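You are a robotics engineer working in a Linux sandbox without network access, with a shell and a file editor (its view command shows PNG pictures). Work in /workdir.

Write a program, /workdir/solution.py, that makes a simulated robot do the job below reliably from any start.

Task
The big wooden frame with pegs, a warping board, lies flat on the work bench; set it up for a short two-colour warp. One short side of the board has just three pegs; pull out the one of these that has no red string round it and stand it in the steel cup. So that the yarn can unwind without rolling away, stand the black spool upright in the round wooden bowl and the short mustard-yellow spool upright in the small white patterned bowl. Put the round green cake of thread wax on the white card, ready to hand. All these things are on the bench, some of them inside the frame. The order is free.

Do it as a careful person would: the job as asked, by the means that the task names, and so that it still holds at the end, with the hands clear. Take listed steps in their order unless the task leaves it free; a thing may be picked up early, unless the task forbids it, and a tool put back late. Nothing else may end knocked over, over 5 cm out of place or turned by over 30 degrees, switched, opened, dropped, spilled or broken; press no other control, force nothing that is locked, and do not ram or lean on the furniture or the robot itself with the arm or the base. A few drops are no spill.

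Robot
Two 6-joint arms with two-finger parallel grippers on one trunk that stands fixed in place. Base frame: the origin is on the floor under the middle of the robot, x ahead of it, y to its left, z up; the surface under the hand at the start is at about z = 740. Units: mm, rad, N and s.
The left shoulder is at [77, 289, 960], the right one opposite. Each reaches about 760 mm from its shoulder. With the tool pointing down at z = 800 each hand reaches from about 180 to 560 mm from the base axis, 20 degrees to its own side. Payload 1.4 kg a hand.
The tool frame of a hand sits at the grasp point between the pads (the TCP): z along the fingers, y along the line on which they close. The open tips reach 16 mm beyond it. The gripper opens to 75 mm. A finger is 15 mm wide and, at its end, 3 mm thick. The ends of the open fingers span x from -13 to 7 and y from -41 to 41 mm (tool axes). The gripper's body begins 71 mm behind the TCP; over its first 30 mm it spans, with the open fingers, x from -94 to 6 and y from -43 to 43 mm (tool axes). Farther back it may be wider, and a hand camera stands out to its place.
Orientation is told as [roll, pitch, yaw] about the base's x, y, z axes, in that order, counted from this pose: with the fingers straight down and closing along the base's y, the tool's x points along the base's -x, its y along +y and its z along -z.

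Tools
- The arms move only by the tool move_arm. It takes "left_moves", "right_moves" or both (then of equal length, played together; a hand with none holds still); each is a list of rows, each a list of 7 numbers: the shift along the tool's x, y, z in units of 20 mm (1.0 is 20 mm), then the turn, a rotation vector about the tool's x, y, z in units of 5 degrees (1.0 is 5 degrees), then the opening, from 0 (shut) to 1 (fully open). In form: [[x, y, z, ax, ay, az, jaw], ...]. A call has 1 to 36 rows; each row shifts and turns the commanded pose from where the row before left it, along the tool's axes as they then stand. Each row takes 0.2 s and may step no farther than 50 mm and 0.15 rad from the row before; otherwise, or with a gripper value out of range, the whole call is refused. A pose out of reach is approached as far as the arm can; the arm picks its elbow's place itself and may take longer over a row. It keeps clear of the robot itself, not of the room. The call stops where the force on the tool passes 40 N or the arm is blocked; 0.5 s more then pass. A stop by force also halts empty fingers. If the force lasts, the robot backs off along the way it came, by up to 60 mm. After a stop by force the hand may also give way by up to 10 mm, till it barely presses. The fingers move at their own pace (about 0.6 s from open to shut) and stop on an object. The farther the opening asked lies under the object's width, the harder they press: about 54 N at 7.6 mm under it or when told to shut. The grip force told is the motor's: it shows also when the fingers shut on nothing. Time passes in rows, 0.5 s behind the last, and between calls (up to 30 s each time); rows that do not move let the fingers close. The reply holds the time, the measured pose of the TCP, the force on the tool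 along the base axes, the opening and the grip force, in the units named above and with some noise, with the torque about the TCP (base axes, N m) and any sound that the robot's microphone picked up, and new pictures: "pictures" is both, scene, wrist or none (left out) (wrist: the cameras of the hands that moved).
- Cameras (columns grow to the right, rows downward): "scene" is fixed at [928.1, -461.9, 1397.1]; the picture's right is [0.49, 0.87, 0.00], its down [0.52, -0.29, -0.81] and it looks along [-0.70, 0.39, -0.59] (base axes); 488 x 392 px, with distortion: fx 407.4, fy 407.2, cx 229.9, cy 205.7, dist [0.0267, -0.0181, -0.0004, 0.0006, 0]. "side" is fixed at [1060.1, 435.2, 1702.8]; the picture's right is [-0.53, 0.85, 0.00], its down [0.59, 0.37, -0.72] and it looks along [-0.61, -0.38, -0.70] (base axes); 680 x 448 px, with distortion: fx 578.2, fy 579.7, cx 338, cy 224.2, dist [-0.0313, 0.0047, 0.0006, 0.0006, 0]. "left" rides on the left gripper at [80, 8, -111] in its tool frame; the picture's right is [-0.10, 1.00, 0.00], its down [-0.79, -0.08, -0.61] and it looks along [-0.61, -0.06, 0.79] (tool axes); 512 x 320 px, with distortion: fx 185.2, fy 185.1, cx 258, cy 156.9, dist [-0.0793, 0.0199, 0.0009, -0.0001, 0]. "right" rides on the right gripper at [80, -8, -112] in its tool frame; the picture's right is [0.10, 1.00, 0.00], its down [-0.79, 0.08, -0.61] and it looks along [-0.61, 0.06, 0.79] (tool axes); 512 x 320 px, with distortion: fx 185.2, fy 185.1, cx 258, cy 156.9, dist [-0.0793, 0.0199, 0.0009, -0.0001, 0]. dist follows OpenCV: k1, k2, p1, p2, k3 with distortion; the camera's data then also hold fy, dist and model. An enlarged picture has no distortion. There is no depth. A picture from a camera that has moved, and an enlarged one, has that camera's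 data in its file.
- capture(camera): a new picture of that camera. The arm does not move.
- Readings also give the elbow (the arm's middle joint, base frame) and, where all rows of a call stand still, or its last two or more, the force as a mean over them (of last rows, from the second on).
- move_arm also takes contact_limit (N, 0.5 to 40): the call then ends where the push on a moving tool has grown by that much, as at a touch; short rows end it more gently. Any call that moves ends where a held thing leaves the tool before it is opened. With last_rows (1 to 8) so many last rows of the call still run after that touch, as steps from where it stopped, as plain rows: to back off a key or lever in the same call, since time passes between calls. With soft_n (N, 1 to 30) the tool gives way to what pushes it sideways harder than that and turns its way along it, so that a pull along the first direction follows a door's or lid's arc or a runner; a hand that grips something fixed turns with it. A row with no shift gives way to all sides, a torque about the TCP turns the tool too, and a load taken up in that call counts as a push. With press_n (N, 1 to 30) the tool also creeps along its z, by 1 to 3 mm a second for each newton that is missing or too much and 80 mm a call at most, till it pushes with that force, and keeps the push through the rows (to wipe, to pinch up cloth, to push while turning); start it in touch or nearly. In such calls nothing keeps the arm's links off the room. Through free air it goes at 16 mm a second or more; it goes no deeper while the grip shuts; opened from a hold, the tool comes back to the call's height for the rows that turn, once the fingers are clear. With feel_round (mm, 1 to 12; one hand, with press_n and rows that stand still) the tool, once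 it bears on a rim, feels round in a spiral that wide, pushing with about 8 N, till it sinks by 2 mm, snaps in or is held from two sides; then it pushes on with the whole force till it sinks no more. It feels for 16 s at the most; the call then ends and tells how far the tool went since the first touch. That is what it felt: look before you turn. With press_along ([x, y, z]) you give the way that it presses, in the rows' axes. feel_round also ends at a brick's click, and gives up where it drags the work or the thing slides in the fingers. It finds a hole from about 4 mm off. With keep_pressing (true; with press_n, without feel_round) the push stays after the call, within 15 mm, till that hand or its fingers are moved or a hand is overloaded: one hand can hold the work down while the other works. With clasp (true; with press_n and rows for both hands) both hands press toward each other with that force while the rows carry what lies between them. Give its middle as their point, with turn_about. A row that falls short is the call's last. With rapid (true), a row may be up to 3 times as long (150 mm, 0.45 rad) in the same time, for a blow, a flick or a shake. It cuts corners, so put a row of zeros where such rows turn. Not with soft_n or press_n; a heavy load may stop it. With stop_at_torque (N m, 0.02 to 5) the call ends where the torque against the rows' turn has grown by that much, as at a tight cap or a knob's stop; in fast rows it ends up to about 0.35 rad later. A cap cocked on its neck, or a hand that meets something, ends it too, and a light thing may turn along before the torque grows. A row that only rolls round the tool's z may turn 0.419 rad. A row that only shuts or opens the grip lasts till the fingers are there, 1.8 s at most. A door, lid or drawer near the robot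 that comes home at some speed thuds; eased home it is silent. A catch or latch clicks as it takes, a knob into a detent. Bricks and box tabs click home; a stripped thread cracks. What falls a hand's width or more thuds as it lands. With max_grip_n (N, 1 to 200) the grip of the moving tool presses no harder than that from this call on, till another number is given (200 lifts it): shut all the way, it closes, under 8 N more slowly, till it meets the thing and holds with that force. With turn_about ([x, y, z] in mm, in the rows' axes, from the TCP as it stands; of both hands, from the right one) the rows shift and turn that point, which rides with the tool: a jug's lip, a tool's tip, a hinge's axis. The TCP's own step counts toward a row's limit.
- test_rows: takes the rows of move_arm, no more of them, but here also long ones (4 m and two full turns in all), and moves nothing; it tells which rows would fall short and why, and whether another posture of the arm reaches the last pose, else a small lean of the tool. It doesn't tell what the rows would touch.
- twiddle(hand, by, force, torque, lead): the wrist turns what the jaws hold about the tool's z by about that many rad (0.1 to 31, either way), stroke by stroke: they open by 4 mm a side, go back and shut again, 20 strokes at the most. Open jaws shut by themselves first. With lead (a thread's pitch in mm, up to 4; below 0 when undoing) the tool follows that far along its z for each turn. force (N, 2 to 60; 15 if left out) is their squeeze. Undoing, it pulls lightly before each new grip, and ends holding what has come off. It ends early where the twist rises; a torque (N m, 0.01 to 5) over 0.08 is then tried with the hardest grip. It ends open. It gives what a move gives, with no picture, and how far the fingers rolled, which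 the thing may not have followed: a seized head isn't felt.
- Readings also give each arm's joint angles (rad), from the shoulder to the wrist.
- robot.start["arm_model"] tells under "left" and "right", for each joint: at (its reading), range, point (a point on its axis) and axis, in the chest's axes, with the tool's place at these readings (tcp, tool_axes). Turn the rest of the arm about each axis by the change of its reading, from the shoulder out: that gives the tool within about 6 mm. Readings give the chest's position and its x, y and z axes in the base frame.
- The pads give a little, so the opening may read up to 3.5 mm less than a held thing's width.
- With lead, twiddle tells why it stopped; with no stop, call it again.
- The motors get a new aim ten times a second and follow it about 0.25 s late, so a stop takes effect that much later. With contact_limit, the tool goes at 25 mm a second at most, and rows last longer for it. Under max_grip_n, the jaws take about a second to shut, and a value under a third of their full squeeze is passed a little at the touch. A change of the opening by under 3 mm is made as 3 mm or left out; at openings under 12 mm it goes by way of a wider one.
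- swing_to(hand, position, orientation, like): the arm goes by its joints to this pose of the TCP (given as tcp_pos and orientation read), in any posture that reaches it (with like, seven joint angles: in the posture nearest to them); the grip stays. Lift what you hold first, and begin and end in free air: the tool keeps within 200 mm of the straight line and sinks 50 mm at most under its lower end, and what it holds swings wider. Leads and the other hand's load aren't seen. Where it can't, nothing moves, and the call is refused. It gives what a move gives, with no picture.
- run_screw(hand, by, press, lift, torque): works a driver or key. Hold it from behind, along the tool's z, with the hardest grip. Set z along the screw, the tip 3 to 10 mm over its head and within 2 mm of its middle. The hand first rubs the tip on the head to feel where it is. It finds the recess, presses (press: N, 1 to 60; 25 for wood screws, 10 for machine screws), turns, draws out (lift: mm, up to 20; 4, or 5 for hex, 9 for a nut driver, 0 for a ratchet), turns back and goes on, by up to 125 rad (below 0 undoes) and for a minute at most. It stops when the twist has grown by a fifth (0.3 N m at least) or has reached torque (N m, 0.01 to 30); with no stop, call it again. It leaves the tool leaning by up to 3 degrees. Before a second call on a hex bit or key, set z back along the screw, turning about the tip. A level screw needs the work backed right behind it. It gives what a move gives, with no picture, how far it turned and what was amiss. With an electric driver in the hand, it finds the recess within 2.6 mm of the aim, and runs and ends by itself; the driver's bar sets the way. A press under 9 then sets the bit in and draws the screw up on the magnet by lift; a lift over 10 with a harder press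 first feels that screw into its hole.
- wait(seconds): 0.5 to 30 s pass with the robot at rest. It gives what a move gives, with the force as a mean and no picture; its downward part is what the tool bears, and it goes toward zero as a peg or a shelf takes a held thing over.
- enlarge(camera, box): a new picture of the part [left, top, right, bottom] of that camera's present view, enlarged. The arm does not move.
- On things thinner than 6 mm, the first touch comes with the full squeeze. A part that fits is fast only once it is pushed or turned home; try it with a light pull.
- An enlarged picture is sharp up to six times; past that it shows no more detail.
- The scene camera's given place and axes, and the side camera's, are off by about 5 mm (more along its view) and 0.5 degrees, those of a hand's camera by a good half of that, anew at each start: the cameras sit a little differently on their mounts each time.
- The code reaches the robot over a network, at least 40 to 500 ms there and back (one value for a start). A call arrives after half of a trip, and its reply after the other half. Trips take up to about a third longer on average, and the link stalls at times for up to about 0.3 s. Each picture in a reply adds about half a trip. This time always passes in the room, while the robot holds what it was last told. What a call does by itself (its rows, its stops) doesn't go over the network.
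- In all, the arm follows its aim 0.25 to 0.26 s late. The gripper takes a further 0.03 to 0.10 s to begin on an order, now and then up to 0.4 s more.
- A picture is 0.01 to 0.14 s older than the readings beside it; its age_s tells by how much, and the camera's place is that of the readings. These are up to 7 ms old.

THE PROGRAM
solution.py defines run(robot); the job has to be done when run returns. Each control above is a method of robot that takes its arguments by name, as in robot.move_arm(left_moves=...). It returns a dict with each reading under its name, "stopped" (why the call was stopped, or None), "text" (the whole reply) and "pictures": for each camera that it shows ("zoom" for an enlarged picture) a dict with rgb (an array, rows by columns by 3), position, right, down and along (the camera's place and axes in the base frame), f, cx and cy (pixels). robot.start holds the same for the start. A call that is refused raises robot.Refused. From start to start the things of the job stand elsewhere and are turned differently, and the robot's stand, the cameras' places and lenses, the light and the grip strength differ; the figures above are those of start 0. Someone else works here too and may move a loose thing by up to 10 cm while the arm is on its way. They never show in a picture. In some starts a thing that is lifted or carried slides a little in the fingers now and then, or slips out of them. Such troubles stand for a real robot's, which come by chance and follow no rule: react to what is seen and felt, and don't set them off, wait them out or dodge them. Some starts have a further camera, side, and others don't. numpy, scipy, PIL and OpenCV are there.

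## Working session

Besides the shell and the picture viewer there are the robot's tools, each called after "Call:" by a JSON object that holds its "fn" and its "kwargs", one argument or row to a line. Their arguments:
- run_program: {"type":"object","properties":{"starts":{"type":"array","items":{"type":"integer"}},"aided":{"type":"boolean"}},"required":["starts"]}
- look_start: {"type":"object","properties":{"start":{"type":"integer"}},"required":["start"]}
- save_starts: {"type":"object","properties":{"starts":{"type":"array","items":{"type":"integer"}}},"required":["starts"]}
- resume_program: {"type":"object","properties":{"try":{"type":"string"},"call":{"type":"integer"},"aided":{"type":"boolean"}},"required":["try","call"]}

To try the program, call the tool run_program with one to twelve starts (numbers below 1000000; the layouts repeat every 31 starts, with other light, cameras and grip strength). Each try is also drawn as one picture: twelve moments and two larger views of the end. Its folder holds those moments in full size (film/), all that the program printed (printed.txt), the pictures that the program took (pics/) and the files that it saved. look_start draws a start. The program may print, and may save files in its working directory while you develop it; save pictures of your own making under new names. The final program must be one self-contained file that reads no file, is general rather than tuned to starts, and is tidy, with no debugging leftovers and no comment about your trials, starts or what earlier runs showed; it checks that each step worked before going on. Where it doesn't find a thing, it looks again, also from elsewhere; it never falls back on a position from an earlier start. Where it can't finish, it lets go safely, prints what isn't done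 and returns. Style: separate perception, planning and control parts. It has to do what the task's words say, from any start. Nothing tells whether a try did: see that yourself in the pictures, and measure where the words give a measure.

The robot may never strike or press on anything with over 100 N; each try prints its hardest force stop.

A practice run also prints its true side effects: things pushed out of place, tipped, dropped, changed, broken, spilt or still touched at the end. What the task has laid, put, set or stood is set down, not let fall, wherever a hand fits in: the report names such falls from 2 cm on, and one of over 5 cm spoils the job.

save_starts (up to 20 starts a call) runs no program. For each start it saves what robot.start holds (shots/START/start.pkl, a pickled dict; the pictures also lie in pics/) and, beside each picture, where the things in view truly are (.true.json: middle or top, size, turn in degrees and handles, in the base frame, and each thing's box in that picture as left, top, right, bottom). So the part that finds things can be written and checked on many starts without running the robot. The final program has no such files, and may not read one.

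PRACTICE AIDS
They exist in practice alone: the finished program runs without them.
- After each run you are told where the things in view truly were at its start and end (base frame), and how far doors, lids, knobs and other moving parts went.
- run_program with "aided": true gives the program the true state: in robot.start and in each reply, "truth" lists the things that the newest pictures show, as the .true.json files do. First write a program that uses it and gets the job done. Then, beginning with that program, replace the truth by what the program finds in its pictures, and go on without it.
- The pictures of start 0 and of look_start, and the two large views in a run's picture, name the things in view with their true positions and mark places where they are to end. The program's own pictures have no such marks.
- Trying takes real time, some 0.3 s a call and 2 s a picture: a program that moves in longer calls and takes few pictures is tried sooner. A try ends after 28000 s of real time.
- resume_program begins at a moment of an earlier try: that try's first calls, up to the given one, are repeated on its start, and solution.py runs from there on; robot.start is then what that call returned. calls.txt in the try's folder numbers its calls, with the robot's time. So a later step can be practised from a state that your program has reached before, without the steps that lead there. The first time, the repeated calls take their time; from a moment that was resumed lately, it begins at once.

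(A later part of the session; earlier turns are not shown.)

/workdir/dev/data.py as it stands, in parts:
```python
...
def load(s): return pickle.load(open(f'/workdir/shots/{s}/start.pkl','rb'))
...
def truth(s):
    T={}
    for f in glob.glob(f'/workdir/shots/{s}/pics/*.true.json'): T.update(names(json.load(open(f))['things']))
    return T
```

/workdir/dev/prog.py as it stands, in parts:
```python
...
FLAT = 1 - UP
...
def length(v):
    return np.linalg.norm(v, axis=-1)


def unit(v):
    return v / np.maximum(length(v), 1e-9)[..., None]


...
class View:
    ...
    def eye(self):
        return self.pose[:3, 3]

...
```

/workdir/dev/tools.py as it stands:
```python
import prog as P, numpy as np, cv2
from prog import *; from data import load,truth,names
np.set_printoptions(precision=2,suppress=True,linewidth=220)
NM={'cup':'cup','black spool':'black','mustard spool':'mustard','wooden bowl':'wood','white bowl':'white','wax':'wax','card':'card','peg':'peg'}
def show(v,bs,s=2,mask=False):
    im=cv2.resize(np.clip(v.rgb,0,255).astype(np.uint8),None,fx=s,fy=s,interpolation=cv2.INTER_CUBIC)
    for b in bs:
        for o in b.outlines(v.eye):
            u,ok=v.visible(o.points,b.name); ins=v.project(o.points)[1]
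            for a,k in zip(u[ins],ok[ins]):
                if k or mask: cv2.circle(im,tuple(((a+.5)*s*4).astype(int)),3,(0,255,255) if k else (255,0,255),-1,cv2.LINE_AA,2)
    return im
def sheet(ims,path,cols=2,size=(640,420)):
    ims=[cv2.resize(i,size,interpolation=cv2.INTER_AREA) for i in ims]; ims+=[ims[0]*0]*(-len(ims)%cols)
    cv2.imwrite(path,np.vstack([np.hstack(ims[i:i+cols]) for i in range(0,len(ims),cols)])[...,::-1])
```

View /workdir/viz/a.png

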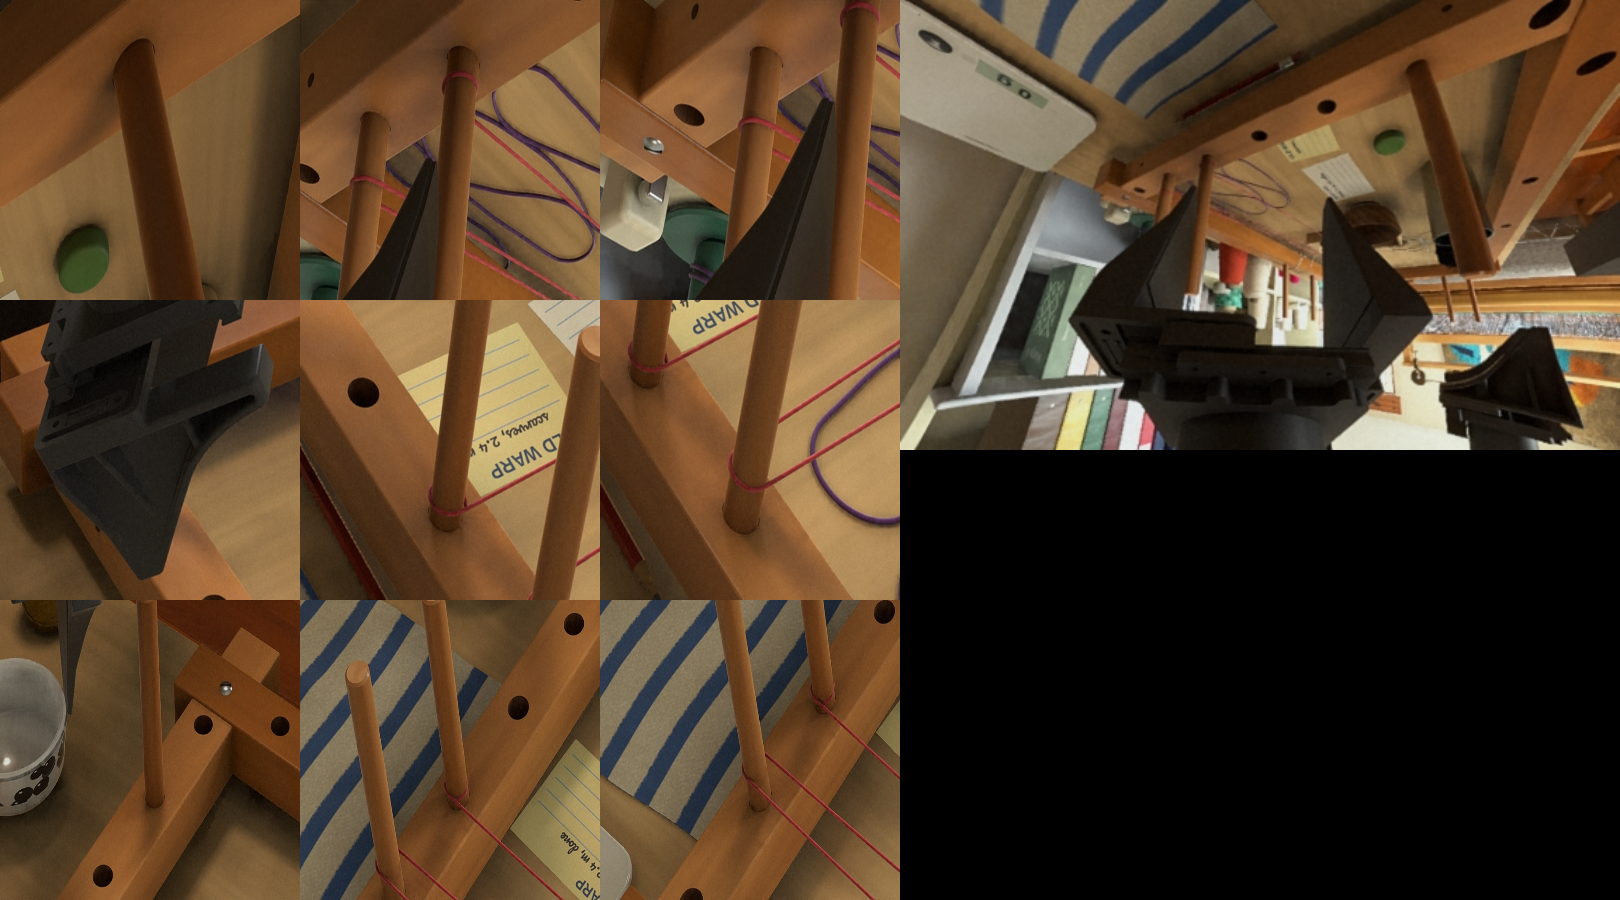

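```bash
cd /workdir/dev; python - <<'E'
from tools import *
ims=[]
for s in (0,24,9,17):
    d=load(s); T=truth(s); print(s,T['peg']['centre'],[(c,np.round(p['position'])) for c,p in d['pictures'].items() if c in('scene','side')])
    ims+=[d['pictures']['scene']['rgb'],d['pictures']['side']['rgb']]
sheet(ims,'../viz/a.png',4,(480,340))
E
```

```text
0 [380.0, -144.0, 863.0] [('scene', array([ 928., -462., 1397.])), ('side', array([1060.,  435., 1703.]))]
24 [480.0, -144.0, 863.0] [('scene', array([1112., -168., 1472.])), ('side', array([ 630., -772., 1445.]))]
9 [430.0, -194.0, 863.0] [('scene', array([ 539.,  342., 1607.])), ('side', array([ 679.,  765., 2210.]))]
17 [430.0, -194.0, 863.0] [('scene', array([ 800., -549., 1520.])), ('side', array([ 978.,  465., 1767.]))]
```

View /workdir/viz/a.png

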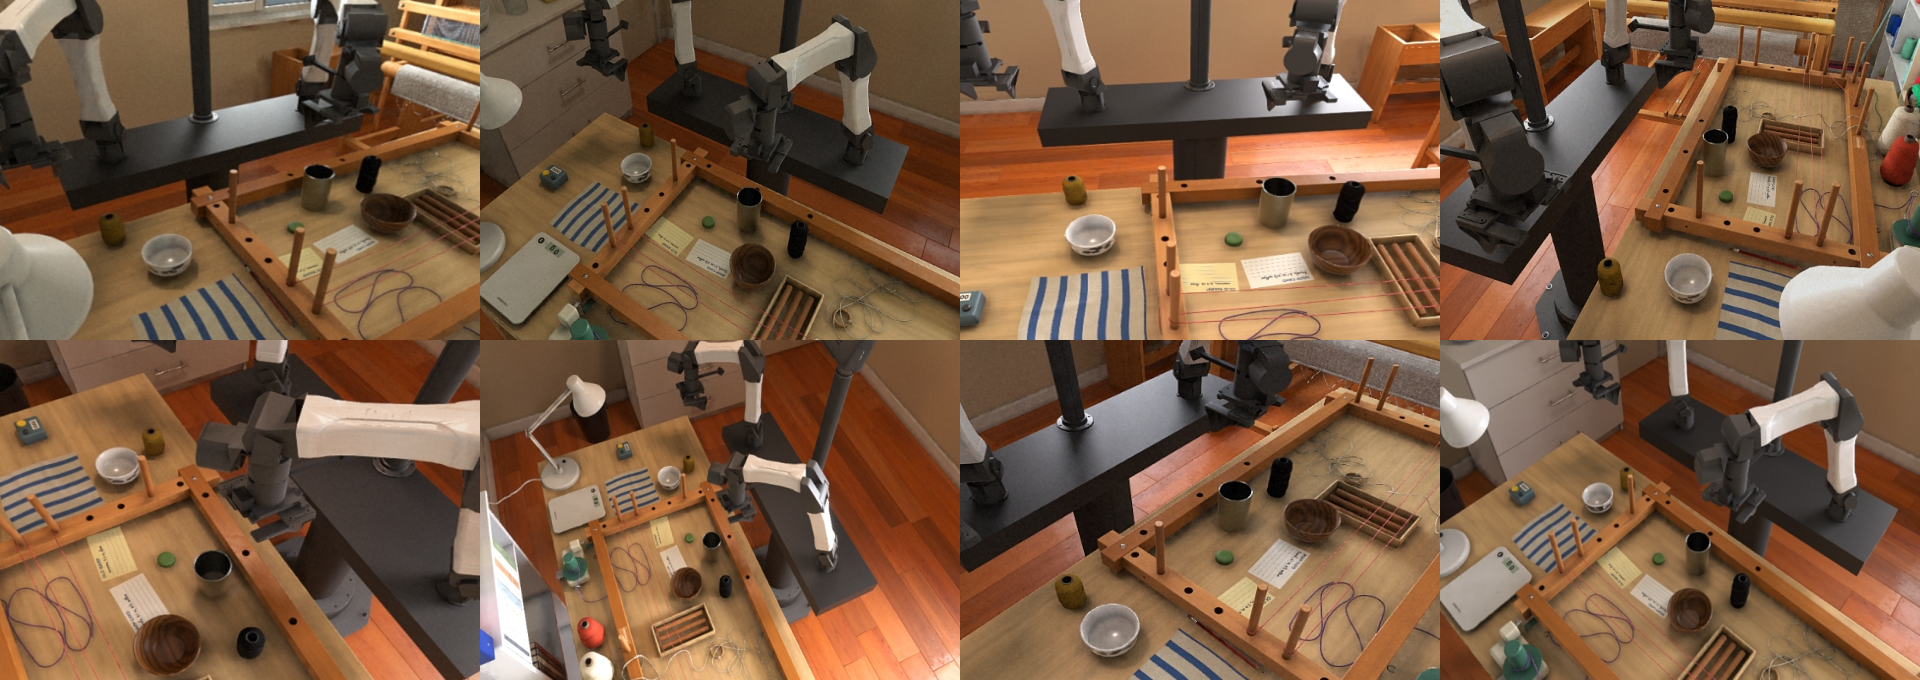

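```bash
cd /workdir/dev; python - <<'E'
from tools import *
A=np.zeros((3,3));b=np.zeros(3); R=[]
for s,c,u in ((0,'scene',(36,311)),(0,'side',(11,132)),(9,'side',(156,72)),(17,'side',(35,105)),(24,'side',(567,408))):
    p=load(s)['pictures'][c]; T=truth(s); h,w=p['rgb'].shape[:2]
    d=unit(np.array(p['along'])+np.array(p['right'])*(u[0]-p['cx'])/p['f']+np.array(p['down'])*(u[1]-p['cy'])/p['f']); o=np.array(p['position'])-np.array(T['peg']['centre'])*FLAT
    M=np.eye(3)-np.outer(d,d); A+=M; b+=M@o; R.append((M,o,w,h))
x=np.linalg.solve(A,b); print(x,[(length(M@(x-o)).round(),w,h) for M,o,w,h in R])
E
```

```text
[ 248.19 -365.73 1097.9 ] [(np.float64(11.0), 488, 392), (np.float64(19.0), 680, 448), (np.float64(12.0), 680, 448), (np.float64(5.0), 680, 448), (np.float64(9.0), 680, 448)]
```

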